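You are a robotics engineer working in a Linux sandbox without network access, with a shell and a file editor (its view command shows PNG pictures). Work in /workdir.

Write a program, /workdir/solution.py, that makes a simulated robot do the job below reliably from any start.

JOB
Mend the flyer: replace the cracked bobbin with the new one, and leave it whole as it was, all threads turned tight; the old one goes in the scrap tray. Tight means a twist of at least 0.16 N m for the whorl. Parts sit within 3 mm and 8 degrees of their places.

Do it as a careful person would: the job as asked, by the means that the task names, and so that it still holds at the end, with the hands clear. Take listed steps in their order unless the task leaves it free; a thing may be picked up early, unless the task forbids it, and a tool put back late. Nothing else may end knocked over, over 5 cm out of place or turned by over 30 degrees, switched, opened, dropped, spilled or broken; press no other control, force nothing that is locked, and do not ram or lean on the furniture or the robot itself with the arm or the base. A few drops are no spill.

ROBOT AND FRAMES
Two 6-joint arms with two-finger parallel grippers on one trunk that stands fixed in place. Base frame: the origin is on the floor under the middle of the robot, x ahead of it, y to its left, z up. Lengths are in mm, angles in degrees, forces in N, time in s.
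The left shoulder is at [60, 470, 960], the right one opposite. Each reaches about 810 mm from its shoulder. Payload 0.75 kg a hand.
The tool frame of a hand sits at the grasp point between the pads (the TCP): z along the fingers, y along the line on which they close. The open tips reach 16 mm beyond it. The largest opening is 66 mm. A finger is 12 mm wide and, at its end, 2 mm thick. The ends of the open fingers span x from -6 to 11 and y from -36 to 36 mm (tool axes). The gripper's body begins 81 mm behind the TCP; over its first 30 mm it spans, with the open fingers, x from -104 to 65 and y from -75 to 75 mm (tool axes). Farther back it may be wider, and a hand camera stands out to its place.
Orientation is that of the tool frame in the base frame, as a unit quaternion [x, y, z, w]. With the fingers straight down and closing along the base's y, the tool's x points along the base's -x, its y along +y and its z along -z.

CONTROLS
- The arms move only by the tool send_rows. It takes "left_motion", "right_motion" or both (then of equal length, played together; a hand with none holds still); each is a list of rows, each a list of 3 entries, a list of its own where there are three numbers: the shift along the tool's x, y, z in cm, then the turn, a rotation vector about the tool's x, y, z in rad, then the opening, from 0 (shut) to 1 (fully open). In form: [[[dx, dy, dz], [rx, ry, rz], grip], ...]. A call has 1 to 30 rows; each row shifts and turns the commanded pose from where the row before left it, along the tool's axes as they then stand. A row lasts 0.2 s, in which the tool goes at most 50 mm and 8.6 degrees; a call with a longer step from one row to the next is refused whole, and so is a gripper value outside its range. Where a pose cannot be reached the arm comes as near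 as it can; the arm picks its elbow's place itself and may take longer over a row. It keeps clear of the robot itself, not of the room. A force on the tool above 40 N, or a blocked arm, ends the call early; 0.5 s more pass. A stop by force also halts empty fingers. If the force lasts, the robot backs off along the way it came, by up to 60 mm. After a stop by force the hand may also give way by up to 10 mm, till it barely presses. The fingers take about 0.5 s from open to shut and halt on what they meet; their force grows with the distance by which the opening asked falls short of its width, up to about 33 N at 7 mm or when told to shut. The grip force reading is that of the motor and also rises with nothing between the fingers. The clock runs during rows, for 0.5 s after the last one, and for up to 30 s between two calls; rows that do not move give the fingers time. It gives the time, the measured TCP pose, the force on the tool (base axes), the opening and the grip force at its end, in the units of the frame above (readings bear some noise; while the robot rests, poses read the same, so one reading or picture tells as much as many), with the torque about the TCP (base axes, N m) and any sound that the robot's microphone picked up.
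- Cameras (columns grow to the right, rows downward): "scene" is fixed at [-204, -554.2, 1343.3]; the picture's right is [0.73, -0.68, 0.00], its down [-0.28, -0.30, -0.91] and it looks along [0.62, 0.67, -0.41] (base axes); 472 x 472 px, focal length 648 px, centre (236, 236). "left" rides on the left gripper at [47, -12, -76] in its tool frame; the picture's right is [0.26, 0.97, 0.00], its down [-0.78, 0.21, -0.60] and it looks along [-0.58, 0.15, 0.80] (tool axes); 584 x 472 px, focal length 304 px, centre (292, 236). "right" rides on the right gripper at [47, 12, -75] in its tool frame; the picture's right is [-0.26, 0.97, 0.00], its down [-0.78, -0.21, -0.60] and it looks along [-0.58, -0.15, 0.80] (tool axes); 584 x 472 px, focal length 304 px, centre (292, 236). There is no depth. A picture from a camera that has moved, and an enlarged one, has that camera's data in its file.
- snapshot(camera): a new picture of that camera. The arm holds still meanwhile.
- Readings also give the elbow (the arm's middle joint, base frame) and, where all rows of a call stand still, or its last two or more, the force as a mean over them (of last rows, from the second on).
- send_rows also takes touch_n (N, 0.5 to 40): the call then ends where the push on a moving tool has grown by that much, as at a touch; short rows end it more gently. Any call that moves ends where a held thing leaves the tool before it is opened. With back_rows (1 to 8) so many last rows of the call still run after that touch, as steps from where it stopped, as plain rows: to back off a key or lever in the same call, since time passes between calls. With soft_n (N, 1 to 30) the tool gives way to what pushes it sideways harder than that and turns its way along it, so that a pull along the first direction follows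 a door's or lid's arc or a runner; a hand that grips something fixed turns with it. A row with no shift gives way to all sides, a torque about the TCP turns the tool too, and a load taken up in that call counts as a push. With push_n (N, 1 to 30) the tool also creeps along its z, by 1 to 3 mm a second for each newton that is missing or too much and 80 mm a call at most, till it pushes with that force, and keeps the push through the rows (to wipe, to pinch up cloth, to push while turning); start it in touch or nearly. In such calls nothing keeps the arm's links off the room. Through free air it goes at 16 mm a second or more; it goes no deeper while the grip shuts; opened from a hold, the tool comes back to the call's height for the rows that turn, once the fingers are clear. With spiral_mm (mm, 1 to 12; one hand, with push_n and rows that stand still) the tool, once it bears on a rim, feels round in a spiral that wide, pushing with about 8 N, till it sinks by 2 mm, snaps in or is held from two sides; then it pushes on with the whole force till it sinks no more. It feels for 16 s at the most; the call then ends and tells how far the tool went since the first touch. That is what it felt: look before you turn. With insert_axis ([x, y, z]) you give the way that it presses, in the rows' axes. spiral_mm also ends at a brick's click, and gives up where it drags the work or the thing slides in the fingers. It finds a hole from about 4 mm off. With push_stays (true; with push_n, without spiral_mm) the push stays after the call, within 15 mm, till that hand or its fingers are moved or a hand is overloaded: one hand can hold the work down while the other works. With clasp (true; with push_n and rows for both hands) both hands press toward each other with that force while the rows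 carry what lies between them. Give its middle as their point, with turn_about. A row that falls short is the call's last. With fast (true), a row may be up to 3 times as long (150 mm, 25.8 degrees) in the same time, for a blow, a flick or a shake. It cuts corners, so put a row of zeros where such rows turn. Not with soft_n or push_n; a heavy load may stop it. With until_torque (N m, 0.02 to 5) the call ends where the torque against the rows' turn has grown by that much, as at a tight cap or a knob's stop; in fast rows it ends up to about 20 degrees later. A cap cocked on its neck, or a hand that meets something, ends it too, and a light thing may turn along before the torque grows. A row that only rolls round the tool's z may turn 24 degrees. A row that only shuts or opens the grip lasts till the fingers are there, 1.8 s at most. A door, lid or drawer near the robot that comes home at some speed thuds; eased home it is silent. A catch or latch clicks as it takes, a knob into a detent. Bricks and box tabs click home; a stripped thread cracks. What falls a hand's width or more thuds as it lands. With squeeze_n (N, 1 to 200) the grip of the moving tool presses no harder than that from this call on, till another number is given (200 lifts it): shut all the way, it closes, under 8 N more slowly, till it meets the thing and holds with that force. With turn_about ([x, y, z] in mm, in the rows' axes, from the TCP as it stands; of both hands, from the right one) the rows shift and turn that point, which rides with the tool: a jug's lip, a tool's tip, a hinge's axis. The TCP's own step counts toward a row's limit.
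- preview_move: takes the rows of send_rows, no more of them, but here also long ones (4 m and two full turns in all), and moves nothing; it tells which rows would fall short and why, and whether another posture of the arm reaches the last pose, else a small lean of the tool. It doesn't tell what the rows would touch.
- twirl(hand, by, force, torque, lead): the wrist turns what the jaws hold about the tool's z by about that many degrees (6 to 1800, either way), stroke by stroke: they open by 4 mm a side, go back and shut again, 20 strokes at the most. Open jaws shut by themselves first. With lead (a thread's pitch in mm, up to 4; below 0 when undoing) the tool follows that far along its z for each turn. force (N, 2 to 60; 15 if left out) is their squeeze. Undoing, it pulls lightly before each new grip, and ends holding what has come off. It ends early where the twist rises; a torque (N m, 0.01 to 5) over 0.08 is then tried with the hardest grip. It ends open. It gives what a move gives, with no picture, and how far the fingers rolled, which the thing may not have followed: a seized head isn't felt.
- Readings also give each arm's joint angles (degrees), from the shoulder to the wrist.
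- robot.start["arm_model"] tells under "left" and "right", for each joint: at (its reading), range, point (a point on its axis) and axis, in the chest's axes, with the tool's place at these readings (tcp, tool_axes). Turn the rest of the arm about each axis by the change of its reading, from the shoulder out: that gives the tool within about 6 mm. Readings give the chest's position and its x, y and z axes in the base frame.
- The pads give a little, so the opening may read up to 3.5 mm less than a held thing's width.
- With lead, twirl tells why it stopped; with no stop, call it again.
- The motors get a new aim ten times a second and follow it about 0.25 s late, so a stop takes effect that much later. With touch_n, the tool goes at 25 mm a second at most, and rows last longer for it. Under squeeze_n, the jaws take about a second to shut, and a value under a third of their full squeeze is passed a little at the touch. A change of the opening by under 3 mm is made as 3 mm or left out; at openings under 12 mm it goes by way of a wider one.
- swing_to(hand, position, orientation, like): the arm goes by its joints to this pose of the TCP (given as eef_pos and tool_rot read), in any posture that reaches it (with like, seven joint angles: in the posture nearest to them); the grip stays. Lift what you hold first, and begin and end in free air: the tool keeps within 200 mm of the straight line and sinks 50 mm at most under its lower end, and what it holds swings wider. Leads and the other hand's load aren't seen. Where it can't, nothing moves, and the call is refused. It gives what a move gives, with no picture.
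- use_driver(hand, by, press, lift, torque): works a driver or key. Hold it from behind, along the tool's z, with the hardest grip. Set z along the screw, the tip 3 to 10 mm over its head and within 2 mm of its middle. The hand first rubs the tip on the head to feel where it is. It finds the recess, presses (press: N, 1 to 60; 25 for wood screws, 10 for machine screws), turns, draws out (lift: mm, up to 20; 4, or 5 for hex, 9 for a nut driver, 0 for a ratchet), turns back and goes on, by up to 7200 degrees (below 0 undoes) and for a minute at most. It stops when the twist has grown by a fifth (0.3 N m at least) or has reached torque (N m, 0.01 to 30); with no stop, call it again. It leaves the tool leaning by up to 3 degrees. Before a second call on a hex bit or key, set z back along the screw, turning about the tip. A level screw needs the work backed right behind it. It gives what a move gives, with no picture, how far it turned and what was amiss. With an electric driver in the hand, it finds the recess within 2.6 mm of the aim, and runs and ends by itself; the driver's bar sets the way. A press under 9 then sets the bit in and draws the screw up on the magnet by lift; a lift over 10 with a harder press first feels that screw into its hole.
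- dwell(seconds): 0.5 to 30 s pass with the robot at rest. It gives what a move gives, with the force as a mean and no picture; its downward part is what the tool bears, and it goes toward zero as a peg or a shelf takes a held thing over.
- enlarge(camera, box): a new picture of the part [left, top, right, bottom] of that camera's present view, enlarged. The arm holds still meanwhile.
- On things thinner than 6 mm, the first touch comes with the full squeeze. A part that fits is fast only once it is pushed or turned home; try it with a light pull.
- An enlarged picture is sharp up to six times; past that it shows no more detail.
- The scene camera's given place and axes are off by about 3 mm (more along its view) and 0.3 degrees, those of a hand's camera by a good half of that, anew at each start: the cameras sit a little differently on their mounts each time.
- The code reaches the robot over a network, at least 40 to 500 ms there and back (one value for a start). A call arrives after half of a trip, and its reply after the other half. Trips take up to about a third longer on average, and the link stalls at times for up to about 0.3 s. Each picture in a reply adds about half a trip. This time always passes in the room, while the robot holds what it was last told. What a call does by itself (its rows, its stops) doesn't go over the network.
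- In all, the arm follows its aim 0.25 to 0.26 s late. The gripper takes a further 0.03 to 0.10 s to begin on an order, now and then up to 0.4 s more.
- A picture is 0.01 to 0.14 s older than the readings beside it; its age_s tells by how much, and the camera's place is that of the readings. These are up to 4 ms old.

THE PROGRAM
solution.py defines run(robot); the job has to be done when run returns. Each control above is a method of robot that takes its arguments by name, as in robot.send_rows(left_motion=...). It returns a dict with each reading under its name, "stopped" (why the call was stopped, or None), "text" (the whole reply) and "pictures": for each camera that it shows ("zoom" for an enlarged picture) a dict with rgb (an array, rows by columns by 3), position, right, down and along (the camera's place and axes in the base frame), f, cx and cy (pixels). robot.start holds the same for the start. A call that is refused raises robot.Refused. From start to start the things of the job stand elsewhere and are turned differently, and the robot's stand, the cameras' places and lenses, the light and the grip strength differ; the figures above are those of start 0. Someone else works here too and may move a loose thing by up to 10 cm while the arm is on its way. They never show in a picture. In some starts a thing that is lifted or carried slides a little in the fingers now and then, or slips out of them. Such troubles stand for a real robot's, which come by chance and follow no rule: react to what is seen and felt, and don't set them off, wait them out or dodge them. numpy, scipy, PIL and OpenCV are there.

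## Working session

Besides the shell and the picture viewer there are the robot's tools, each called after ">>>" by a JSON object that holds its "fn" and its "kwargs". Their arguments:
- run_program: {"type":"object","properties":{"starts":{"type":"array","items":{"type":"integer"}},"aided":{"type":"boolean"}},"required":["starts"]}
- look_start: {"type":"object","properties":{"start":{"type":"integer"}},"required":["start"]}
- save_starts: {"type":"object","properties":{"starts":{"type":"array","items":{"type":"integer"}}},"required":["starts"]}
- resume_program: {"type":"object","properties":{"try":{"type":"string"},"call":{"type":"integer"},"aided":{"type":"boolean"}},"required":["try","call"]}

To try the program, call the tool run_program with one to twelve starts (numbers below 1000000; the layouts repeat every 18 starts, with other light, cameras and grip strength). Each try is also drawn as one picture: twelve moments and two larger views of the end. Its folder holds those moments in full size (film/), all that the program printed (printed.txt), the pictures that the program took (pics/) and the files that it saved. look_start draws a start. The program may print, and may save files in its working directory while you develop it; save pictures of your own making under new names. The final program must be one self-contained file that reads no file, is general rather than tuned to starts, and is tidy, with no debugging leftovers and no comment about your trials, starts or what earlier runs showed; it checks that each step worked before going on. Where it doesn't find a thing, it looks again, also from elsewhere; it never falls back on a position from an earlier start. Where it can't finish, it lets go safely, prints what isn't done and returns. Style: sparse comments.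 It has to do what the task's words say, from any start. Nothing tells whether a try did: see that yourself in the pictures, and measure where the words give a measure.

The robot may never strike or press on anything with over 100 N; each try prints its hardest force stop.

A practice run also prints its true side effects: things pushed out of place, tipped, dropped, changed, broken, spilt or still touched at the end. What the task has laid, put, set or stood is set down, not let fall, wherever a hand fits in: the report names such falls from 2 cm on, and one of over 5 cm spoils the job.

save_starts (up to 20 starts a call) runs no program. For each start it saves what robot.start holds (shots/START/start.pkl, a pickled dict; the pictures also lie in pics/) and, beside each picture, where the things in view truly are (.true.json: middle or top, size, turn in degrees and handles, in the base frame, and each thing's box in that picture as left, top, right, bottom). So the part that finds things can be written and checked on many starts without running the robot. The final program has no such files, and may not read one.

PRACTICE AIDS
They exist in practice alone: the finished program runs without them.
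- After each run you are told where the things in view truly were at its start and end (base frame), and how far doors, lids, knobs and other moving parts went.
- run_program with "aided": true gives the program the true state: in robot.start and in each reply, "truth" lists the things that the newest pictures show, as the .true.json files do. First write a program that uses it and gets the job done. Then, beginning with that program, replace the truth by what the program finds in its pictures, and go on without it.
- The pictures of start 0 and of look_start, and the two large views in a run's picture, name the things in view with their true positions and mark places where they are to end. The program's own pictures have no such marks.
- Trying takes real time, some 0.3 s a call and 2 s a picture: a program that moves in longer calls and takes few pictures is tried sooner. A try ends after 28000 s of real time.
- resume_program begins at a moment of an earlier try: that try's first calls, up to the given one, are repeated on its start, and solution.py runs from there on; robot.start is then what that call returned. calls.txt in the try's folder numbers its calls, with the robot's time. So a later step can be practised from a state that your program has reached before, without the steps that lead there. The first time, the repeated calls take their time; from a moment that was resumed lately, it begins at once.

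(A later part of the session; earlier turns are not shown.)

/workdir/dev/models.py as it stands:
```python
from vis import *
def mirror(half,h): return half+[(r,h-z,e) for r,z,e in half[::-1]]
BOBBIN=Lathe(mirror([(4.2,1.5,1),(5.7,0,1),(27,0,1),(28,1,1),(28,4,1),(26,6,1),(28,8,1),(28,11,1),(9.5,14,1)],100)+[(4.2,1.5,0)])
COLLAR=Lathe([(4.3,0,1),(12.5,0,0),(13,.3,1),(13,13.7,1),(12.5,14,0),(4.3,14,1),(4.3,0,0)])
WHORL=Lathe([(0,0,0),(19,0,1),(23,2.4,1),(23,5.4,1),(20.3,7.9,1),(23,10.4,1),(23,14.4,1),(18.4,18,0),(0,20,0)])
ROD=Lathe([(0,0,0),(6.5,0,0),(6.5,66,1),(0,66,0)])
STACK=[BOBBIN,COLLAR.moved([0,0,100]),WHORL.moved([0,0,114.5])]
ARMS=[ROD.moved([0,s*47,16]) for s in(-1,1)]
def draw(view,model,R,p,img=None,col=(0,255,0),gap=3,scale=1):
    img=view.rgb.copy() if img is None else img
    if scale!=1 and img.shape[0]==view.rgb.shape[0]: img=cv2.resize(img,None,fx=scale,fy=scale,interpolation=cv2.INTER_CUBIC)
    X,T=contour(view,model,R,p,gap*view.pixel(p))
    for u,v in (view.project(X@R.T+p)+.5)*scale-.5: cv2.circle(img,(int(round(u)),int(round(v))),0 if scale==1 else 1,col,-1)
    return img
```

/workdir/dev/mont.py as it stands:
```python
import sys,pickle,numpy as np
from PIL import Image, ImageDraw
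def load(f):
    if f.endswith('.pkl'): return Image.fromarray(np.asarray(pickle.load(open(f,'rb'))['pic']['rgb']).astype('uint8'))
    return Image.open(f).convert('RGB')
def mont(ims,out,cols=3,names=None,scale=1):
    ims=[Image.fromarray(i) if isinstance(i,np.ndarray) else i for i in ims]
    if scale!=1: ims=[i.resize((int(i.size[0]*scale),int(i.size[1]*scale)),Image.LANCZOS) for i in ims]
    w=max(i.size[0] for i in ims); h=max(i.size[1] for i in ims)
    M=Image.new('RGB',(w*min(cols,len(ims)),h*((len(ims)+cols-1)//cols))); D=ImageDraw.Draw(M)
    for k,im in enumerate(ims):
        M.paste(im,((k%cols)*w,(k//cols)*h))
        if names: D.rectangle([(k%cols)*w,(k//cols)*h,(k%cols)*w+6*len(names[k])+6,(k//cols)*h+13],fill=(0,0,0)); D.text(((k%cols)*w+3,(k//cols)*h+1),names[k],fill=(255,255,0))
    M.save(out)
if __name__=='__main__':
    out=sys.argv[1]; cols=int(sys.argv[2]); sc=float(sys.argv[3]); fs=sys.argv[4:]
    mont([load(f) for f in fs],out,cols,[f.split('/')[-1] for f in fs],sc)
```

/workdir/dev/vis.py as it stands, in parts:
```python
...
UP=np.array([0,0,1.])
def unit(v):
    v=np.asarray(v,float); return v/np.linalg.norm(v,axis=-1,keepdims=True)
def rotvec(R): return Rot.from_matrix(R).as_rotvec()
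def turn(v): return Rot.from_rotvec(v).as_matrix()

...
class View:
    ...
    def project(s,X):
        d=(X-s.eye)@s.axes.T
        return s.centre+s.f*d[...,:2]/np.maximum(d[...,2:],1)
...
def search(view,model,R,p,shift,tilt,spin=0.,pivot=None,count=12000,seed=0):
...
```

>>> {"fn": "resume_program", "kwargs": {"try": "007_start3", "call": 22, "aided": true}}

```text
start 3: the program ran to its end; ended at 229 s after 12 calls; force stops 0; side effects: flyer whorl is still touched; picture: runs/008_start3/film.png
truly, at the start (base frame, mm): new bobbin middle [514.0, 253.0, 830.0], turned 18.0 degrees; leather collar middle [430.0, 60.0, 945.0], turned -90.0 degrees; whorl middle [430.0, 60.0, 963.0], turned -90.0 degrees; cracked bobbin middle [430.0, 60.0, 888.0], turned -90.0 degrees; scrap tray inside top [415.0, -105.0, 784.0], turned -90.0 degrees; scrap tray middle [415.0, -105.0, 795.0], turned -90.0 degrees; cake of yarn middle [480.0, -285.0, 807.0], turned -90.0 degrees; woven place mat middle [510.0, 374.0, 781.0], its own corners [[661.0, 318.0, 781.0], [660.0, 320.0, 783.0], [362.0, 322.0, 783.0], [361.0, 321.0, 781.0]], 52% lying open
truly, at the end (base frame, mm): new bobbin middle [514.0, 253.0, 830.0], turned 18.0 degrees; leather collar middle [430.0, 60.0, 945.0], turned -132.0 degrees; whorl middle [430.0, 60.0, 963.0], turned 51.0 degrees; cracked bobbin middle [430.0, 60.0, 888.0], turned -97.0 degrees; scrap tray inside top [415.0, -105.0, 784.0], turned -90.0 degrees; scrap tray middle [415.0, -105.0, 795.0], turned -90.0 degrees; yarn winder crank middle [650.0, -165.0, 882.0], turned to 0.0 degrees (shut 0.0, open 360.0); fourth handwork table drawer middle [500.0, 171.0, 655.0], slid to 0.0 (shut 0.0, open 340.0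); cone of yarn middle [710.0, 240.0, 871.0], turned -90.0 degrees; woven place mat middle [510.0, 374.0, 781.0], its own corners [[661.0, 318.0, 781.0], [660.0, 320.0, 783.0], [362.0, 322.0, 783.0], [361.0, 321.0, 781.0]], 52% lying open; fifth handwork table drawer middle [501.0, -135.0, 655.0], slid to 0.0 (shut 0.0, open 340.0); cake of yarn middle [440.0, -405.0, 807.0], turned -90.0 degrees; cake of yarn middle [480.0, -285.0, 807.0], turned -90.0 degrees
truly, parts that move: yarn winder crank turns from 0 (shut) to 360 (open) degrees: 0 at the start, 0 to 0 on the way, 0 at the end; fourth handwork table drawer slides from 0 (shut) to 340 (open) mm: 0 at the start, 0 to 0 on the way, 0 at the end; fifth handwork table drawer slides from 0 (shut) to 340 (open) mm: 0 at the start, 0 to 0 on the way, 0 at the end
9, 'left_grip_force': 0.1, 'left_joint angles': [47.2, 47.9, 0.0, 36.5, 0.0, 99.2, 156.5], 'left_elbow': [237.9, 277.0, 1117.0], 'fingers rolled': -100.0, 'strokes': 2}
['chest axes: [[1.0, 0.0, 0.0], [0.0, 1.0, 0.0], [0.0, 0.0, 1.0]]', 'stopped: the force on the tool changed by as much as was asked; the commanded pose is now the measured one', 'fingers rolled: -100.0', 'strokes: 2'] [([430.0, 60.0, 963.0], 42.0, 0)]
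{'stopped': 'the force on the tool changed by as much as was asked; the commanded pose is now the measured one', 'clock': 193.1, 'left_eef_pos': [430.4, 67.5, 948.7], 'left_tool_rot': [0.235, 0.971, 0.016, -0.031], 'left_force': [-4.0, 4.3, -3.2], 'left_ft_torque': [0.0, -0.1, 0.01], 'left_grip_width': 65.9, 'left_grip_force': 0.1, 'left_joint angles': [47.2, 48.0, 0.0, 35.9, 0.5, 100.1, 20.0], 'left_elbow': [239.0, 277.0, 1115.9], 'fingers rolled': 0.0, 'strokes': 0}
['chest axes: [[1.0, 0.0, 0.0], [0.0, 1.0, 0.0], [0.0, 0.0, 1.0]]', 'stopped: the force on the tool changed by as much as was asked; the commanded pose is now the measured one', 'fingers rolled: 0.0', 'strokes: 0'] [([430.0, 60.0, 963.0], 42.0, 0)]
{'stopped': 'the force on the tool changed by as much as was asked; the commanded pose is now the measured one', 'clock': 225.8, 'left_eef_pos': [430.3, 69.0, 951.1], 'left_tool_rot': [-0.389, 0.92, 0.04, -0.02], 'left_force': [7.5, -8.7, 2.5], 'left_ft_torque': [0.08, 0.1, 0.01], 'left_grip_width': 65.9, 'left_grip_force': 0.1, 'left_joint angles': [47.0, 49.2, 0.0, 33.4, 0.7, 102.5, 93.0], 'left_elbow': [241.0, 274.6, 1111.0], 'fingers rolled': -130.0, 'strokes': 2}
['chest axes: [[1.0, 0.0, 0.0], [0.0, 1.0, 0.0], [0.0, 0.0, 1.0]]', 'stopped: the force on the tool changed by as much as was asked; the commanded pose is now the measured one', 'fingers rolled: -130.0', 'strokes: 2'] [([430.0, 60.0, 963.0], 51.0, 0)]
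{'stopped': 'the grip shut on nothing', 'clock': 228.4, 'left_eef_pos': [436.2, 69.2, 956.2], 'left_tool_rot': [-0.394, 0.919, 0.03, -0.017], 'left_force': [0.3, 0.4, -3.6], 'left_mean force': [0.17, 0.56, -3.38], 'left_ft_torque': [0.31, 0.25, -0.02], 'left_grip_width': 43.3, 'left_grip_force': 12.5, 'left_joint angles': [46.6, 49.5, 0.0, 31.8, 0.7, 102.7, 93.0], 'left_elbow': [242.9, 275.9, 1110.0], 'fingers rolled': 0.0, 'strokes': 0}
['chest axes: [[1.0, 0.0, -0.0002], [0.0, 1.0, 0.0001], [0.0002, -0.0001, 1.0]]', 'fingers rolled: 0.0', 'strokes: 0', 'stopped: the grip shut on nothing'] [([430.0, 60.0, 963.0], 51.0, 0)]
```

```bash
cd /workdir/runs/008_start3; cut -c1-520 printed.txt | head -8; cat calls.txt | tr '\n' ';'; python3 ../../dev/mont.py ../../pics/m.png 3 1 z?.pkl
```

```text
{'stopped': None, 'clock': 96.1, 'left_eef_pos': [432.0, 67.7, 907.2], 'left_tool_rot': [0.899, -0.437, -0.018, -0.007], 'left_force': [-2.7, 2.0, -1.3], 'left_mean force': [-2.66, 2.76, -0.85], 'left_ft_torque': [-0.07, -0.05, 0.0], 'left_grip_width': 65.9, 'left_grip_force': 0.1, 'left_joint angles': [47.2, 45.7, 0.0, 48.1, 0.0, 88.4, 175.3], 'left_elbow': [234.1, 282.0, 1127.0], 'fingers rolled': -128.0, 'strokes': 4}
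['chest position: [0.1, 0.1, 960.2]', 'chest axes: [[1.0, 0.0, 0.0], [0.0, 1.0, 0.0], [0.0, 0.0, 1.0]]', 'fingers rolled: -128.0', 'strokes: 4'] [([430.0, 60.0, 963.0], 41.0, 0)]
{'stopped': 'the force on the tool changed by as much as was asked; the commanded pose is now the measured one', 'clock': 136.6, 'left_eef_pos': [431.4, 66.6, 920.3], 'left_tool_rot': [-0.012, 1.0, 0.017, -0.016], 'left_force': [-5.0, 2.8, -3.8], 'left_ft_torque': [-0.13, -0.13, -0.07], 'left_grip_width': 65.1, 'left_grip_force': 0.1, 'left_joint angles': [47.3, 46.3, 0.0, 44.6, 0.1, 91.9, 48.6], 'left_elbow': [235.0, 279.8, 1124.0], 'fingers rolled': -26.0, 'strokes': 1}
['chest axes: [[1.0, 0.0, -0.0001], [0.0, 1.0, 0.0001], [0.0001, -0.0001, 1.0]]', 'stopped: the force on the tool changed by as much as was asked; the commanded pose is now the measured one', 'fingers rolled: -26.0', 'strokes: 1'] [([430.0, 60.0, 963.0], 42.0, 0)]
{'stopped': 'the force on the tool changed by as much as was asked; the commanded pose is now the measured one', 'clock': 163.8, 'left_eef_pos': [432.7, 67.5, 946.8], 'left_tool_rot': [0.815, -0.578, -0.031, -0.007], 'left_force': [5.8, -6.1, 1.5], 'left_ft_torque': [0.13, 0.1, -0.01], 'left_grip_width': 65.9, 'left_grip_force': 0.1, 'left_joint angles': [47.2, 47.9, 0.0, 36.5, 0.0, 99.2, 156.5], 'left_elbow': [237.9, 277.0, 1117.0], 'fingers rolled': -100.0, 'strokes': 2}
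['chest axes: [[1.0, 0.0, 0.0], [0.0, 1.0, 0.0], [0.0, 0.0, 1.0]]', 'stopped: the force on the tool changed by as much as was asked; the commanded pose is now the measured one', 'fingers rolled: -100.0', 'strokes: 2'] [([430.0, 60.0, 963.0], 42.0, 0)]
{'stopped': 'the force on the tool changed by as much as was asked; the commanded pose is now the measured one', 'clock': 193.1, 'left_eef_pos': [430.4, 67.5, 948.7], 'left_tool_rot': [0.235, 0.971, 0.016, -0.031], 'left_force': [-4.0, 4.3, -3.2], 'left_ft_torque': [0.0, -0.1, 0.01], 'left_grip_width': 65.9, 'left_grip_force': 0.1, 'left_joint angles': [47.2, 48.0, 0.0, 35.9, 0.5, 100.1, 20.0], 'left_elbow': [239.0, 277.0, 1115.9], 'fingers rolled': 0.0, 'strokes': 0}
['chest axes: [[1.0, 0.0, 0.0], [0.0, 1.0, 0.0], [0.0, 0.0, 1.0]]', 'stopped: the force on the tool changed by as much as was asked; the commanded pose is now the measured one', 'fingers rolled: 0.0', 'strokes: 0'] [([430.0, 60.0, 963.0], 42.0, 0)]
1 2.9 s send_rows;2 5.4 s send_rows;3 5.7 s snapshot;4 7.7 s send_rows;5 8.6 s send_rows;6 9.6 s send_rows;7 9.8 s snapshot;8 11.4 s send_rows;9 12.4 s send_rows;10 13.3 s send_rows;11 14.3 s send_rows;12 14.6 s snapshot;13 15.3 s enlarge;14 17.1 s send_rows;15 17.3 s snapshot;16 18.0 s enlarge;17 19.3 s send_rows;18 20.4 s send_rows;19 21.6 s send_rows;20 22.8 s send_rows;21 23.9 s send_rows;22 25.1 s send_rows;23 96.1 s twirl;24 96.4 s enlarge;25 136.6 s twirl;26 136.8 s enlarge;27 163.8 s twirl;28 164.1 s enlarge;29 193.1 s twirl;30 193.3 s enlarge;31 225.8 s twirl;32 226.1 s enlarge;33 228.4 s twirl;34 228.6 s enlarge;
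```

View /workdir/pics/m.png

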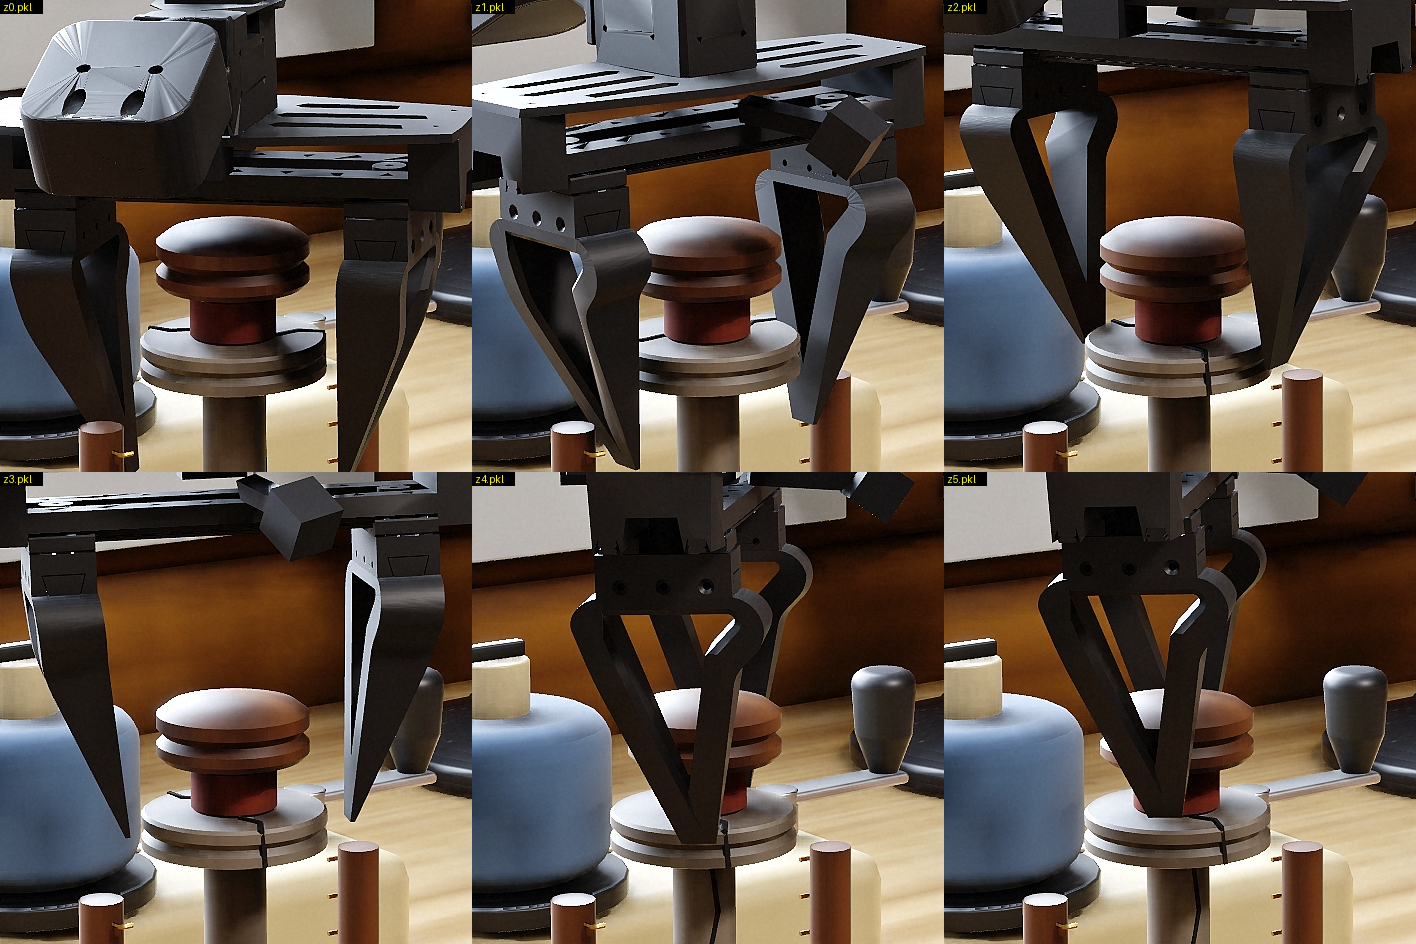

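```bash
cd /workdir; cat > dev/arm.py <<'EOF'
import numpy as np, pickle
from vis import *
np.set_printoptions(precision=2, suppress=True, linewidth=220)
JOINTS=[0,1,3,4,5,6]
def hand_frame(az, tilt=0., roll=0.):
    a=np.array([np.cos(az),np.sin(az),0]); t=np.radians(tilt)
    z=np.sin(t)*a-np.cos(t)*UP; x=-np.cos(t)*a-np.sin(t)*UP
    return np.c_[x,np.cross(z,x),z]@turn([0,0,np.radians(roll)])
class Arm:
    def __init__(s, robot, name, model=None):
        s.robot,s.name=robot,name
        m=model or robot.start['arm_model'][name]; chest=np.array(robot.start['chest position'])
        s.q0=np.array(m['at'])[JOINTS]; s.points=np.array(m['point'])[JOINTS]+chest; s.axes=unit(np.array(m['axis'])[JOINTS])
        s.p0=np.array(m['tcp'])+chest; s.R0=Rot.from_matrix(np.array(m['tool_axes']).T).as_matrix()
        s.shoulder=s.points[1]
        s.read(robot.start); s.cp,s.cR=s.p.copy(),s.R.copy(); s.grip=min(1.,s.width/65.9)
    def read(s,r):
        n=s.name; s.r=r
        s.p=np.array(r[n+'_eef_pos'],float); s.R=Rot.from_quat(r[n+'_tool_rot']).as_matrix()
        s.width=r[n+'_grip_width']; s.force=np.array(r.get(n+'_mean force',r[n+'_force'])); s.q=np.array(r[n+'_joint angles'])[JOINTS]
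        s.twist=float(np.array(r[n+'_ft_torque'])@s.R[:,2])
        return r
    def fk(s,q):
        R=np.eye(3); t=np.zeros(3); A=[]; P=[]
        for a,p,d in zip(s.axes,s.points,np.radians(q-s.q0)):
            A.append(R@a); P.append(R@p+t); Q=turn(a*d); t=t+R@(p-Q@p); R=R@Q
        p=R@s.p0+t; A=np.array(A)
        return p,R@s.R0,np.vstack([np.cross(A,p-np.array(P)).T,A.T])*np.pi/180
    def ik(s,p,R,q):
        q=np.array(q,float); W=np.array([1,1,1,200,200,200.])
        for _ in range(60):
            pp,RR,J=s.fk(q); e=np.r_[p-pp,rotvec(R@RR.T)]*W; J=J*W[:,None]
            if np.abs(e).max()<.005: break
            d=np.linalg.solve(J.T@J+.003*np.eye(6),J.T@e); q+=d*min(1,10/np.abs(d).max()); q[2]=max(q[2],11.6)
        return q
    def az(s,p): d=np.asarray(p)-s.shoulder; return np.arctan2(d[1],d[0])
    def rows(s,p,R,step=30.,swing=7.):
        p=np.asarray(p,float); w=rotvec(s.cR.T@R)
        n=int(max(1,np.ceil(np.linalg.norm(p-s.cp)/step),np.ceil(np.degrees(np.linalg.norm(w))/swing)))
        d=(p-s.cp)/n; out=[]
        for i in range(n):
            out.append([list(s.cR.T@d/10),list(w/n),s.grip]); s.cR=s.cR@turn(w/n)
        s.cp=p.copy()
        return out
    def roll_rows(s,deg,step=22.):
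        n=int(max(1,np.ceil(abs(deg)/step))); s.cR=s.cR@turn([0,0,np.radians(deg)])
        return [[[0,0,0],[0,0,np.radians(deg)/n],s.grip]]*n
    def send(s,rows,**kw):
        for i in range(0,len(rows),30):
            r=s.read(s.robot.send_rows(**{s.name+'_motion':rows[i:i+30]},**kw))
            if r['stopped']:
                print('STOP',r['stopped']); s.cp,s.cR=s.p.copy(),s.R.copy(); break
        return r
    def still(s,n=1): return [[[0,0,0],[0,0,0],s.grip]]*n
    def move(s,p,R=None,step=30.,wait=0,**kw):
        return s.send(s.rows(p,s.cR if R is None else R,step)+s.still(wait),**kw)
    def swing(s,p,R):
        r=s.read(s.robot.swing_to(hand=s.name,position=list(p),orientation=list(Rot.from_matrix(R).as_quat()))); s.cp,s.cR=np.array(p,float),R; return r
    def lag(s): 
        q=s.ik(s.p,s.R,s.q); return s.ik(s.cp,s.cR,q)-q
    def show(s,tag=''):
        print(tag,'t',s.r['clock'],'p',s.p,'p-cmd',s.p-s.cp,'q',s.q,'lag',s.lag(),'F',s.force,'w',s.width,s.r[s.name+'_grip_force'],'tw %.2f'%s.twist)
    def goto(s,p,R,n=3,tol=0.7,step=30.,verbose=False):
        p=np.asarray(p,float)
        s.move(p+s.cp-s.p,s.cR@s.R.T@R,step)
        for i in range(n):
            if verbose: s.show('  goto')
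            e=p-s.p; w=rotvec(R@s.R.T)
            if np.linalg.norm(e)<tol and np.linalg.norm(w)<0.008: break
            s.move(s.cp+e,turn(w)@s.cR)
        if verbose: s.show('  goto end')
    def snap(s,tag,cam=None,box=None):
        cam=cam or s.name
        r=s.robot.snapshot(camera=cam) if box is None else s.robot.enlarge(camera=cam,box=[int(b) for b in box])
        pic=list(r['pictures'].values())[0]
        pickle.dump(dict(pic=pic,cam=cam,hand=s.name,p=s.p,R=s.R,q=s.q,width=s.width,truth=r.get('truth')),open(f'{tag}.pkl','wb'))
        return pic
    def zoom(s,tag,X,half,cam='scene',ref=None):
        u,v=View(ref or s.robot.start['pictures']['scene']).project(np.array(X,float)); k=1 if cam=='scene' else 1.237
        return s.snap(tag,cam,[u-half*k,v-half,u+half*k,v+half])
EOF
cat > solution.py <<'EOF'
import sys; sys.path.insert(0,'/workdir/dev')
from arm import *
from models import *
def run(robot):
    T = {t['name']: t for t in robot.start['truth']}
    F=np.array(T['cracked bobbin']['centre'])-[0,0,50]
    L,O=Arm(robot,'left'),Arm(robot,'right')
    if F[1]<0: L,O=O,L
    O.swing([300,400*np.sign(O.shoulder[1]),1150],hand_frame(0)); O.show('idle')
    az=L.az(F); a=np.array([np.cos(az),np.sin(az),0]); H=hand_frame(az)
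    L.swing(F-50*a+[0,0,200],H); L.show('swing')
    for P,R in [(F-50*a+[0,0,200],H),(F+[0,0,230],hand_frame(az,30))]:
        L.move(P,R); q=L.ik(L.cp,L.cR,L.q)
        for j,amp in enumerate([1.5,2.5,3,2.5,2.5,3]):
            out=[]
            for d in [1,0,-1,0] if j not in (1,2) else [-1,0,-1,0]:
                qq=q.copy(); qq[j]+=amp*d; L.move(*L.fk(qq)[:2]); out.append(L.lag()[j])
            print('joint',j,'q',q[j].round(),'lag',np.array(out),'all',L.lag())
        v=View(L.snap('a')); R,p,s,C=search(v,STACK+ARMS,np.eye(3),F,7,3,3,pivot=L.p); print(s,'true-read',R.T@(L.p-p)+F-L.p,np.degrees(rotvec(R)))
EOF
```

```text
(no output)
```

>>> {"fn": "run_program", "kwargs": {"starts": [3,2,11], "aided": true}}

```text
start 3: the program ran to its end; ended at 54 s after 54 calls; force stops 0; side effects: none; picture: runs/009_start3/film.png
truly, at the start (base frame, mm): new bobbin middle [514.0, 253.0, 830.0], turned 18.0 degrees; leather collar middle [430.0, 60.0, 945.0], turned -90.0 degrees; whorl middle [430.0, 60.0, 963.0], turned -90.0 degrees; cracked bobbin middle [430.0, 60.0, 888.0], turned -90.0 degrees; scrap tray inside top [415.0, -105.0, 784.0], turned -90.0 degrees; scrap tray middle [415.0, -105.0, 795.0], turned -90.0 degrees; cake of yarn middle [480.0, -285.0, 807.0], turned -90.0 degrees; woven place mat middle [510.0, 374.0, 781.0], its own corners [[661.0, 318.0, 781.0], [660.0, 320.0, 783.0], [362.0, 322.0, 783.0], [361.0, 321.0, 781.0]], 52% lying open
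truly, at the end (base frame, mm): new bobbin middle [514.0, 253.0, 830.0], turned 18.0 degrees; leather collar middle [430.0, 60.0, 945.0], turned -90.0 degrees; whorl middle [430.0, 60.0, 963.0], turned -90.0 degrees; cracked bobbin middle [430.0, 60.0, 888.0], turned -90.0 degrees; scrap tray inside top [415.0, -105.0, 784.0], turned -90.0 degrees; scrap tray middle [415.0, -105.0, 795.0], turned -90.0 degrees; yarn winder crank middle [650.0, -165.0, 882.0], turned to 0.0 degrees (shut 0.0, open 360.0); cake of yarn middle [440.0, -405.0, 807.0], turned -90.0 degrees; cake of yarn middle [480.0, -285.0, 807.0], turned -90.0 degrees; cone of yarn middle [710.0, 240.0, 871.0], turned -90.0 degrees; fourth handwork table drawer middle [500.0, 171.0, 655.0], slid to 0.0 (shut 0.0, open 340.0); woven place mat middle [510.0, 374.0, 781.0], its own corners [[661.0, 318.0, 781.0], [660.0, 320.0, 783.0], [362.0, 322.0, 783.0], [361.0, 321.0, 781.0]], 52% lying open
truly, parts that move: yarn winder crank turns from 0 (shut) to 360 (open) degrees: 0 at the start, 0 to 0 on the way, 0 at the end; fourth handwork table drawer slides from 0 (shut) to 340 (open) mm: 0 at the start, 0 to 0 on the way, 0 at the end; fifth handwork table drawer slides from 0 (shut) to 340 (open) mm: 0 at the start, 0 to 0 on the way, 0 at the end
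idle t 1.7 p [ 303.7 -397.3 1144.7] p-cmd [ 3.7  2.7 -5.3] q [ 16.7 -16.8  91.4  -0.1 107.   16.4] lag [-0.47 -1.45  0.21  0.16 -0.25 -0.2 ] F [3.9 1.5 3.5] w 65.9 0.1 tw 0.03
swing t 3.3 p [ 394.1   98.2 1030.8] p-cmd [-2.41  1.07 -7.2 ] q [ 48.1  31.9  49.1   0.  100.6   0.3] lag [-0.11 -0.47 -0.6  -0.04 -0.41 -0.27] F [-7.   6.3 -2.9] w 65.9 0.1 tw 0.01
joint 0 q 48.0 lag [ 0.02 -0.18 -0.37  0.21] all [ 0.21 -0.64 -0.33 -0.11 -0.11 -0.12]
joint 1 q 31.0 lag [-2.66 -0.46 -2.28 -0.12] all [ 0.07 -0.12 -0.33  0.07  0.05 -0.07]
joint 2 q 49.0 lag [-0.88  0.18 -1.79 -0.16] all [ 0.06 -0.5  -0.16  0.02  0.14 -0.08]
joint 3 q -0.0 lag [ 0.25 -0.22 -0.33  0.35] all [ 0.03 -0.52 -0.38  0.35 -0.01  0.04]
joint 4 q 100.0 lag [ 0.31 -0.84 -0.37  0.63] all [ 0.03 -0.55 -0.34  0.01  0.63 -0.02]
joint 5 q -0.0 lag [ 0.1  -0.13 -0.49  0.22] all [ 0.04 -0.67 -0.31 -0.16  0.05  0.22]
0.6147856805597032 true-read [-3.62 -4.15  0.72] [2.64 0.93 0.44]
joint 0 q 48.0 lag [ 0.06 -0.15 -0.09  0.26] all [ 0.26 -2.1  -0.42 -0.17  0.02  0.21]
joint 1 q 19.0 lag [-2.04 -0.06 -2.36  0.04] all [ 0.04  0.04 -0.56  0.18  0.24 -0.12]
joint 2 q 68.0 lag [-1.3  -0.35 -1.05 -0.01] all [ 0.05 -0.32 -0.01 -0.1   0.04 -0.05]
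joint 3 q -0.0 lag [ 0.22 -0.09 -0.03  0.55] all [ 0.01 -0.38 -0.32  0.55  0.03 -0.23]
joint 4 q 63.0 lag [ 0.53 -0.18 -0.83  0.49] all [ 0.04 -0.53 -0.3   0.02  0.49 -0.09]
joint 5 q -0.0 lag [ 0.16 -0.24 -0.45  0.28] all [-0.01 -0.58 -0.3   0.13 -0.19  0.28]
0.7191479873895683 true-read [-3.21 -5.8   4.83] [ 1.83  0.33 -1.77]

start 2: the program ran to its end; ended at 53 s after 54 calls; force stops 0; side effects: none; picture: runs/009_start2/film.png
truly, at the start (base frame, mm): new bobbin middle [560.0, 189.0, 830.0], turned -139.0 degrees; leather collar middle [430.0, 160.0, 945.0], turned -90.0 degrees; whorl middle [430.0, 160.0, 963.0], turned -90.0 degrees; cracked bobbin middle [430.0, 160.0, 888.0], turned -90.0 degrees; scrap tray inside top [415.0, -5.0, 784.0], turned -90.0 degrees; cake of yarn middle [440.0, -305.0, 807.0], turned -90.0 degrees
truly, at the end (base frame, mm): new bobbin middle [560.0, 189.0, 830.0], turned -139.0 degrees; leather collar middle [430.0, 160.0, 945.0], turned -90.0 degrees; whorl middle [430.0, 160.0, 963.0], turned -90.0 degrees; cracked bobbin middle [430.0, 160.0, 888.0], turned -90.0 degrees; scrap tray inside top [415.0, -5.0, 784.0], turned -90.0 degrees; scrap tray middle [415.0, -5.0, 795.0], turned -90.0 degrees; yarn winder crank middle [650.0, -65.0, 882.0], turned to 0.0 degrees (shut 0.0, open 360.0); cake of yarn middle [440.0, -305.0, 807.0], turned -90.0 degrees; cone of yarn middle [710.0, 340.0, 871.0], turned -90.0 degrees; woven place mat middle [510.0, 474.0, 781.0], its own corners [[661.0, 418.0, 781.0], [660.0, 420.0, 783.0], [363.0, 422.0, 783.0], [361.0, 421.0, 781.0]], 52% lying open; cake of yarn middle [480.0, -185.0, 807.0], turned -90.0 degrees
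truly, parts that move: yarn winder crank turns from 0 (shut) to 360 (open) degrees: 0 at the start, 0 to 0 on the way, 0 at the end; fourth handwork table drawer slides from 0 (shut) to 340 (open) mm: 0 at the start, 0 to 0 on the way, 0 at the end
idle t 1.2 p [ 299.6 -401.9 1150.5] p-cmd [-0.4 -1.9  0.5] q [ 15.8 -18.4  91.6   0.  106.8  15.9] lag [ 0.37  0.21 -0.08  0.03 -0.02  0.15] F [ 0.4 -1.1  2.8] w 65.9 0.0 tw -0.01
swing t 2.6 p [ 391.9  193.2 1037.8] p-cmd [ 0.22  1.08 -0.2 ] q [39.9 14.7 74.9 -0.1 90.9  0.4] lag [ 0.03 -0.21  0.27  0.2  -0.5  -0.53] F [ 0.9 -0.2  1.8] w 65.9 0.1 tw 0.00
joint 0 q 40.0 lag [ 0.13 -0.17 -0.18  0.12] all [ 0.12 -0.37 -0.12  0.02 -0.13 -0.13]
joint 1 q 15.0 lag [-2.42 -0.01 -2.38 -0.25] all [ 0.06 -0.25 -0.21  0.02 -0.15  0.21]
joint 2 q 75.0 lag [-0.92 -0.12 -1.06  0.18] all [ 0.02 -0.42  0.18  0.03 -0.02  0.18]
joint 3 q 0.0 lag [ 0.49 -0.31 -0.42  0.27] all [ 0.01 -0.71  0.15  0.27 -0.38  0.27]
joint 4 q 90.0 lag [ 0.08 -0.27 -0.47  0.44] all [-0.06 -0.75  0.05  0.03  0.44  0.2 ]
joint 5 q -0.0 lag [ 0.5  -0.38 -0.22  0.2 ] all [-0.06 -0.72 -0.43 -0.1   0.21  0.2 ]
0.6746579567060571 true-read [-2.52 -2.91 -2.12] [1.29 0.53 0.8 ]
joint 0 q 40.0 lag [ 0.31 -0.14 -0.22  0.08] all [ 0.08 -1.96 -0.23  0.22 -0.19 -0.11]
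joint 1 q 5.0 lag [-2.39 -0.22 -2.36 -0.39] all [-0.08 -0.39 -0.07  0.3  -0.27 -0.39]
joint 2 q 88.0 lag [-0.77  0.38 -0.77  0.26] all [ 0.13 -0.52  0.26 -0.29 -0.35  0.37]
joint 3 q 0.0 lag [ 0.4  -0.6  -0.4   0.17] all [ 0.03 -0.59  0.06  0.17 -0.45  0.13]
joint 4 q 58.0 lag [ 0.17 -0.37 -0.43  0.57] all [ 0.03 -0.57 -0.34 -0.29  0.57  0.32]
joint 5 q -0.0 lag [ 0.27 -0.25 -0.24  0.77] all [ 0.04 -0.66 -0.26 -0.31 -0.2   0.77]
0.8664485318467804 true-read [-3.08 -2.57  0.31] [ 1.73  0.82 -1.18]

start 11: the program ran to its end; ended at 47 s after 54 calls; force stops 0; side effects: none; picture: runs/009_start11/film.png
truly, at the start (base frame, mm): new bobbin middle [554.0, -11.0, 830.0], turned 122.0 degrees; leather collar middle [430.0, -90.0, 945.0], turned -90.0 degrees; whorl middle [430.0, -90.0, 963.0], turned -90.0 degrees; cracked bobbin middle [430.0, -90.0, 888.0], turned -90.0 degrees; scrap tray inside top [415.0, -255.0, 784.0], turned -90.0 degrees; scrap tray middle [415.0, -255.0, 795.0], turned -90.0 degrees; cake of yarn middle [480.0, -435.0, 807.0], turned -90.0 degrees; woven place mat middle [510.0, 224.0, 781.0], its own corners [[661.0, 168.0, 781.0], [660.0, 170.0, 783.0], [363.0, 172.0, 783.0], [361.0, 171.0, 781.0]], 52% lying open; yarn winder crank middle [650.0, -315.0, 882.0], turned to 0.0 degrees (shut 0.0, open 360.0)
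truly, at the end (base frame, mm): new bobbin middle [554.0, -11.0, 830.0], turned 122.0 degrees; leather collar middle [430.0, -90.0, 945.0], turned -90.0 degrees; whorl middle [430.0, -90.0, 963.0], turned -90.0 degrees; cracked bobbin middle [430.0, -90.0, 888.0], turned -90.0 degrees; scrap tray inside top [415.0, -255.0, 784.0], turned -90.0 degrees; scrap tray middle [415.0, -255.0, 795.0], turned -90.0 degrees; yarn winder crank middle [650.0, -315.0, 882.0], turned to 0.0 degrees (shut 0.0, open 360.0); cone of yarn middle [710.0, 90.0, 871.0], turned -90.0 degrees; cake of yarn middle [480.0, -435.0, 807.0], turned -90.0 degrees; fourth handwork table drawer middle [501.0, 21.0, 655.0], slid to 0.0 (shut 0.0, open 340.0); woven place mat middle [510.0, 224.0, 781.0], its own corners [[661.0, 168.0, 781.0], [660.0, 170.0, 783.0], [363.0, 172.0, 783.0], [361.0, 171.0, 781.0]], 52% lying open
truly, parts that move: yarn winder crank turns from 0 (shut) to 360 (open) degrees: 0 at the start, 0 to 0 on the way, 0 at the end; fourth handwork table drawer slides from 0 (shut) to 340 (open) mm: 0 at the start, 0 to 0 on the way, 0 at the end; fifth handwork table drawer slides from 0 (shut) to 340 (open) mm: 0 at the start, 0 to 0 on the way, 0 at the end
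idle t 1.9 p [ 303.   397.4 1145.7] p-cmd [ 3.  -2.6 -4.3] q [ 16.6 -17.   91.3   0.  106.9  16.6] lag [-0.37 -1.19  0.19  0.   -0.19 -0.37] F [ 4.6 -2.3  3.8] w 66.1 0.2 tw -0.02
swing t 3.4 p [ 391.7 -127.3 1032. ] p-cmd [-3.42 -1.48 -6.  ] q [46.  25.4 59.6 -0.1 96.3  0.5] lag [-0.22 -0.02 -1.14  0.12 -0.02 -0.58] F [-4.  -4.8 -2.9] w 66.1 0.1 tw 0.03
joint 0 q 46.0 lag [ 0.16 -0.26 -0.35  0.17] all [ 0.17 -0.41 -0.58  0.01  0.11 -0.05]
joint 1 q 25.0 lag [-2.72 -0.34 -2.74 -0.24] all [ 0.06 -0.24 -0.43  0.14  0.11 -0.05]
joint 2 q 59.0 lag [-0.9  -0.02 -1.65 -0.7 ] all [ 0.03 -0.34 -0.7   0.14  0.48 -0.18]
joint 3 q 0.0 lag [ 0.3  -0.04 -0.32  0.43] all [ 0.04 -0.7   0.04  0.43 -0.38 -0.14]
joint 4 q 96.0 lag [ 0.43 -0.67 -0.21  0.45] all [ 0.03 -0.67 -0.18  0.08  0.45 -0.19]
joint 5 q -0.0 lag [ 0.32 -0.2  -0.32  0.33] all [ 0.04 -0.76 -0.01  0.03 -0.36  0.33]
0.5826994405836353 true-read [-4.02 -1.87  4.61] [-2.48 -2.96 -3.37]
joint 0 q 46.0 lag [ 0.21 -0.02  0.06  0.43] all [ 0.43 -2.39  0.05 -0.38 -0.45  0.3 ]
joint 1 q 14.0 lag [-2.41  0.06 -2.49 -0.04] all [-0.13 -0.04 -0.39  0.32 -0.23 -0.37]
joint 2 q 75.0 lag [-1.23 -0.81 -1.52 -0.03] all [-0.15 -0.27 -0.03  0.19 -0.04 -0.32]
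joint 3 q 0.0 lag [ 0.35  0.07 -0.03  0.61] all [-0.16 -0.3  -0.27  0.61 -0.34 -0.36]
joint 4 q 61.0 lag [-0.03 -0.16 -0.41  0.36] all [-0.09 -0.31 -0.64  0.17  0.36 -0.25]
joint 5 q -0.0 lag [-0.14 -0.16 -0.1   0.34] all [ 0.01 -0.32 -0.69 -0.04  0.02  0.34]
0.6643065300273847 true-read [-5.16 -6.28  2.34] [-2.54 -0.78 -2.18]
```

```bash
cd /workdir; cat >> dev/arm.py <<'EOF'
    BAND=np.array([.15,.95,.42,.25,.3,.25])
    def sag(s,q):
        p,R,_=s.fk(q); w=p-200*R[:,2]
        return np.array([0,-.0026*np.hypot(*(w-s.shoulder)[:2]),-.45,0,0,0])
    def joints(s): return s.ik(s.p,s.R,s.q)
    def drive(s,goal,step=30.,extra=0.,rest=True,**kw):
        q=s.joints(); way=np.sign(goal-q)*(np.abs(goal-q)>.04); mid=goal+s.sag(goal)
        rows=s.rows(*s.fk(mid+way*(s.BAND+extra))[:2],step)
        if rest: rows+=s.still(2)+s.rows(*s.fk(mid)[:2])
        s.send(rows,**kw)
        return way
    def settle(s,p,R,tol=(.6,1.5),tries=6,point=np.zeros(3),step=30.,verbose=False):
        """Brings the tool-frame point to where pose (p, R) would have it."""
        want=p+R@point; extra=np.zeros((2,6))
        for i in range(tries):
            q=s.joints(); e=want-s.p-s.R@point; w=np.degrees(np.linalg.norm(rotvec(R@s.R.T)))
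            if verbose: print('   settle',i,e,'%.2f'%w,q)
            if np.hypot(*e[:2])<tol[0] and abs(e[2])<tol[1] and w<1.2: return True
            if np.hypot(*e[:2])<3 and abs(e[2])<7 and w<1.:
                J=s.fk(q)[2]; J=J[:3]+np.cross(J[3:].T,s.R@point).T
                if abs(e[2])<tol[1]/2: e[2]=0
                goal=q.copy(); goal[[0,1,4]]+=np.linalg.solve(J[:,[0,1,4]],e)
            else: goal=s.ik(p,R,q)
            side=(goal>q).astype(int)
            way=s.drive(goal,step,extra[side,range(6)])
            short=(goal-s.joints())*way
            if np.abs(goal-q).max()<3: extra[side,range(6)]+=np.clip(short,-.3,.4)
            if verbose: print('      asked',goal-q,'got',s.joints()-q)
        return False
EOF
cat > solution.py <<'EOF'
import sys; sys.path.insert(0,'/workdir/dev')
from arm import *
from models import *
def tr(r,n='whorl'):
    return [(t['centre'],t['yaw'],t['tilt']) for t in r['truth'] if t['name']==n]
def run(robot):
    T = {t['name']: t for t in robot.start['truth']}
    F=np.array(T['cracked bobbin']['centre'])-[0,0,50]
    L,O=Arm(robot,'left'),Arm(robot,'right')
    if F[1]<0: L,O=O,L
    O.swing([300,400*np.sign(O.shoulder[1]),1150],hand_frame(0))
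    az=L.az(F); a=np.array([np.cos(az),np.sin(az),0]); H=hand_frame(az)
    L.swing(F-50*a+[0,0,200],H)
    v=View(L.snap('a')); R,p,s,C=search(v,STACK+ARMS,np.eye(3),F,7,3,3,pivot=L.p); print(s,p,np.degrees(rotvec(R)))
    L.settle(p+R@[0,0,155],R@H,tol=(1.5,3),verbose=True)
    v=View(L.snap('b')); R,p,s,C=search(v,STACK+ARMS,R,p,2,.7,1,pivot=L.p); print(s,p,np.degrees(rotvec(R)))
    L.settle(p+R@[0,0,131],R@H,verbose=True)
    v=View(L.snap('c')); R,p,s,C=search(v,STACK+ARMS,R,p,2,.7,1,pivot=L.p); print(s,p,np.degrees(rotvec(R)),R.T@(L.p-p))
    L.settle(p+R@[0,0,131],R@H,verbose=True)
    for k in range(8):
        L.grip=.9
        L.send(L.still(1)+L.roll_rows(160 if k==0 else 320)); L.show('open')
        L.grip=0; L.send(L.still(1),squeeze_n=20); L.show('grip')
        r=L.send(L.roll_rows(-320)); L.show('turned'); print(tr(r))
        v=View(L.snap(f'e{k}')); L.zoom(f'z{k}',F+[0,0,132],39)
        p0=L.cp.copy(); z0=L.p[2]; q=L.joints(); g=q.copy(); g[1]-=.7
        L.drive(g,extra=.3,rest=False); L.show('pull'); print(tr(L.r))
        if L.p[2]-z0>4: break
        L.drive(q)
    L.zoom(f'zz',F+[0,0,132],39)
EOF
```

```text
(no output)
```

>>> {"fn": "run_program", "kwargs": {"starts": [3], "aided": true}}

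```text
start 3: the program ran to its end; ended at 103 s after 60 calls; force stops 1, the hardest at 57 N; side effects: none; picture: runs/010_start3/film.png
truly, at the start (base frame, mm): new bobbin middle [514.0, 253.0, 830.0], turned 18.0 degrees; leather collar middle [430.0, 60.0, 945.0], turned -90.0 degrees; whorl middle [430.0, 60.0, 963.0], turned -90.0 degrees; cracked bobbin middle [430.0, 60.0, 888.0], turned -90.0 degrees; scrap tray inside top [415.0, -105.0, 784.0], turned -90.0 degrees; scrap tray middle [415.0, -105.0, 795.0], turned -90.0 degrees; cake of yarn middle [480.0, -285.0, 807.0], turned -90.0 degrees; woven place mat middle [510.0, 374.0, 781.0], its own corners [[661.0, 318.0, 781.0], [660.0, 320.0, 783.0], [362.0, 322.0, 783.0], [361.0, 321.0, 781.0]], 52% lying open
truly, at the end (base frame, mm): new bobbin middle [514.0, 253.0, 830.0], turned 18.0 degrees; leather collar middle [430.0, 60.0, 945.0], turned -90.0 degrees; whorl middle [430.0, 60.0, 968.0], turned -13.0 degrees; cracked bobbin middle [430.0, 60.0, 888.0], turned -90.0 degrees; scrap tray inside top [415.0, -105.0, 784.0], turned -90.0 degrees; scrap tray middle [415.0, -105.0, 795.0], turned -90.0 degrees; yarn winder crank middle [650.0, -165.0, 882.0], turned to 0.0 degrees (shut 0.0, open 360.0); cone of yarn middle [710.0, 240.0, 871.0], turned -90.0 degrees; fourth handwork table drawer middle [500.0, 171.0, 655.0], slid to 0.0 (shut 0.0, open 340.0); cake of yarn middle [440.0, -405.0, 807.0], turned -90.0 degrees; woven place mat middle [510.0, 374.0, 781.0], its own corners [[661.0, 318.0, 781.0], [660.0, 320.0, 783.0], [362.0, 322.0, 783.0], [361.0, 321.0, 781.0]], 52% lying open; cake of yarn middle [480.0, -285.0, 807.0], turned -90.0 degrees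; fifth handwork table drawer middle [501.0, -135.0, 655.0], slid to 0.0 (shut 0.0, open 340.0)
truly, parts that move: yarn winder crank turns from 0 (shut) to 360 (open) degrees: 0 at the start, 0 to 0 on the way, 0 at the end; fourth handwork table drawer slides from 0 (shut) to 340 (open) mm: 0 at the start, 0 to 0 on the way, 0 at the end; fifth handwork table drawer slides from 0 (shut) to 340 (open) mm: 0 at the start, 0 to 0 on the way, 0 at the end
2.1] lag [ 0.05 -1.62  0.    0.13 -0.25 -0.69] F [ 5.  -5.5  3. ] w 58.9 0.1 tw 0.01
grip t 71.7 p [434.1  65.7 976. ] p-cmd [  0.04   0.79 -17.62] q [  47.7   49.    28.7   -1.4  104.5 -162.8] lag [ 0.08 -1.68 -0.3  -0.05 -0.17  0.12] F [-0.96  1.27  0.03] w 44.9 18.2 tw 0.01
turned t 75.6 p [433.8  65.8 976.5] p-cmd [ -0.26   0.89 -17.12] q [ 47.7  48.7  29.3  -1.3 104.2 156.5] lag [ 0.05 -1.29 -0.93 -0.01  0.22  0.77] F [ 4.1 -3.7  3.1] w 44.5 17.5 tw 0.06
[([430.0, 60.0, 967.0], 88.0, 0)]
pull t 77.6 p [433.7  65.6 977.7] p-cmd [  0.57  -0.94 -33.67] q [ 47.8  48.6  29.2  -1.4 104.3 156.3] lag [-0.03 -3.36 -0.27  0.03 -0.09  0.14] F [ 7.7 -6.7  0.3] w 44.5 17.5 tw 0.06
[([430.0, 60.0, 967.0], 89.0, 0)]
open t 84.1 p [434.   66.1 981.4] p-cmd [ -0.08   0.61 -11.31] q [  47.7   48.2   29.3   -1.4  104.2 -162.9] lag [ 0.01 -1.07 -0.2   0.08 -0.16 -0.64] F [ 3.1 -3.7  2.6] w 59.3 0.1 tw -0.05
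grip t 85.5 p [434.5  65.4 980.5] p-cmd [  0.42  -0.09 -12.21] q [  47.7   48.5   28.8   -1.4  104.3 -163.7] lag [ 0.03 -1.32  0.1  -0.01 -0.14  0.09] F [-0.2  -0.34  0.98] w 45.2 17.5 tw -0.03
turned t 89.2 p [433.9  65.4 981.4] p-cmd [ -0.18  -0.09 -11.31] q [ 47.7  48.4  28.7  -1.3 104.4 155.6] lag [-0.02 -1.31  0.26 -0.   -0.36  0.82] F [-6.1  7.3  1. ] w 45.2 17.4 tw -0.00
[([430.0, 60.0, 969.0], 49.0, 1)]
pull t 91.0 p [434.2  65.1 985.2] p-cmd [  1.19  -1.28 -31.06] q [ 47.7  48.5  27.8  -1.3 104.9 155.8] lag [ 0.02 -3.44  0.4  -0.04 -0.44 -0.23] F [-0.5 -1.  -2.5] w 45.2 17.3 tw -0.00
[([430.0, 60.0, 973.0], 49.0, 1)]
open t 96.8 p [434.1  65.1 987.4] p-cmd [  0.02  -0.1  -10.19] q [  47.7   48.4   27.7   -1.3  104.9 -163.7] lag [ 0.01 -1.21  0.28 -0.05 -0.34 -0.65] F [ 1.1 -1.3  0.4] w 59.3 0.0 tw -0.01
grip t 98.3 p [434.5  65.8 983. ] p-cmd [  0.42   0.6  -14.59] q [  47.7   48.1   29.    -1.4  104.1 -164.4] lag [ 0.06 -1.07 -0.85  0.03  0.34 -0.02] F [ 0.67 -0.65  0.75] w 44.1 17.7 tw 0.03
STOP stopped in row 9 (left hand): the force on the tool passed its limit at 57 N (the readings are from after the stop); the commanded pose is now the measured one
turned t 100.7 p [429.6  85.6 984.4] p-cmd [0. 0. 0.] q [ 46.9  48.2  28.9  -2.1 109.3 -30.2] lag [0. 0. 0. 0. 0. 0.] F [-7.6  4.7  8.5] w 26.1 5.8 tw 0.22
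[([430.0, 60.0, 968.0], 49.0, 0)]
pull t 102.7 p [ 435.3   87.7 1003.3] p-cmd [  6.7    1.03 -14.75] q [ 46.4  45.9  29.4  -2.5 108.  -29.6] lag [ 0.46 -0.93 -1.2   0.38  1.6  -0.47] F [ 5.3 -4.5  1.7] w 0.0 20.5 tw 0.02
[([430.0, 60.0, 968.0], -13.0, 0)]
```

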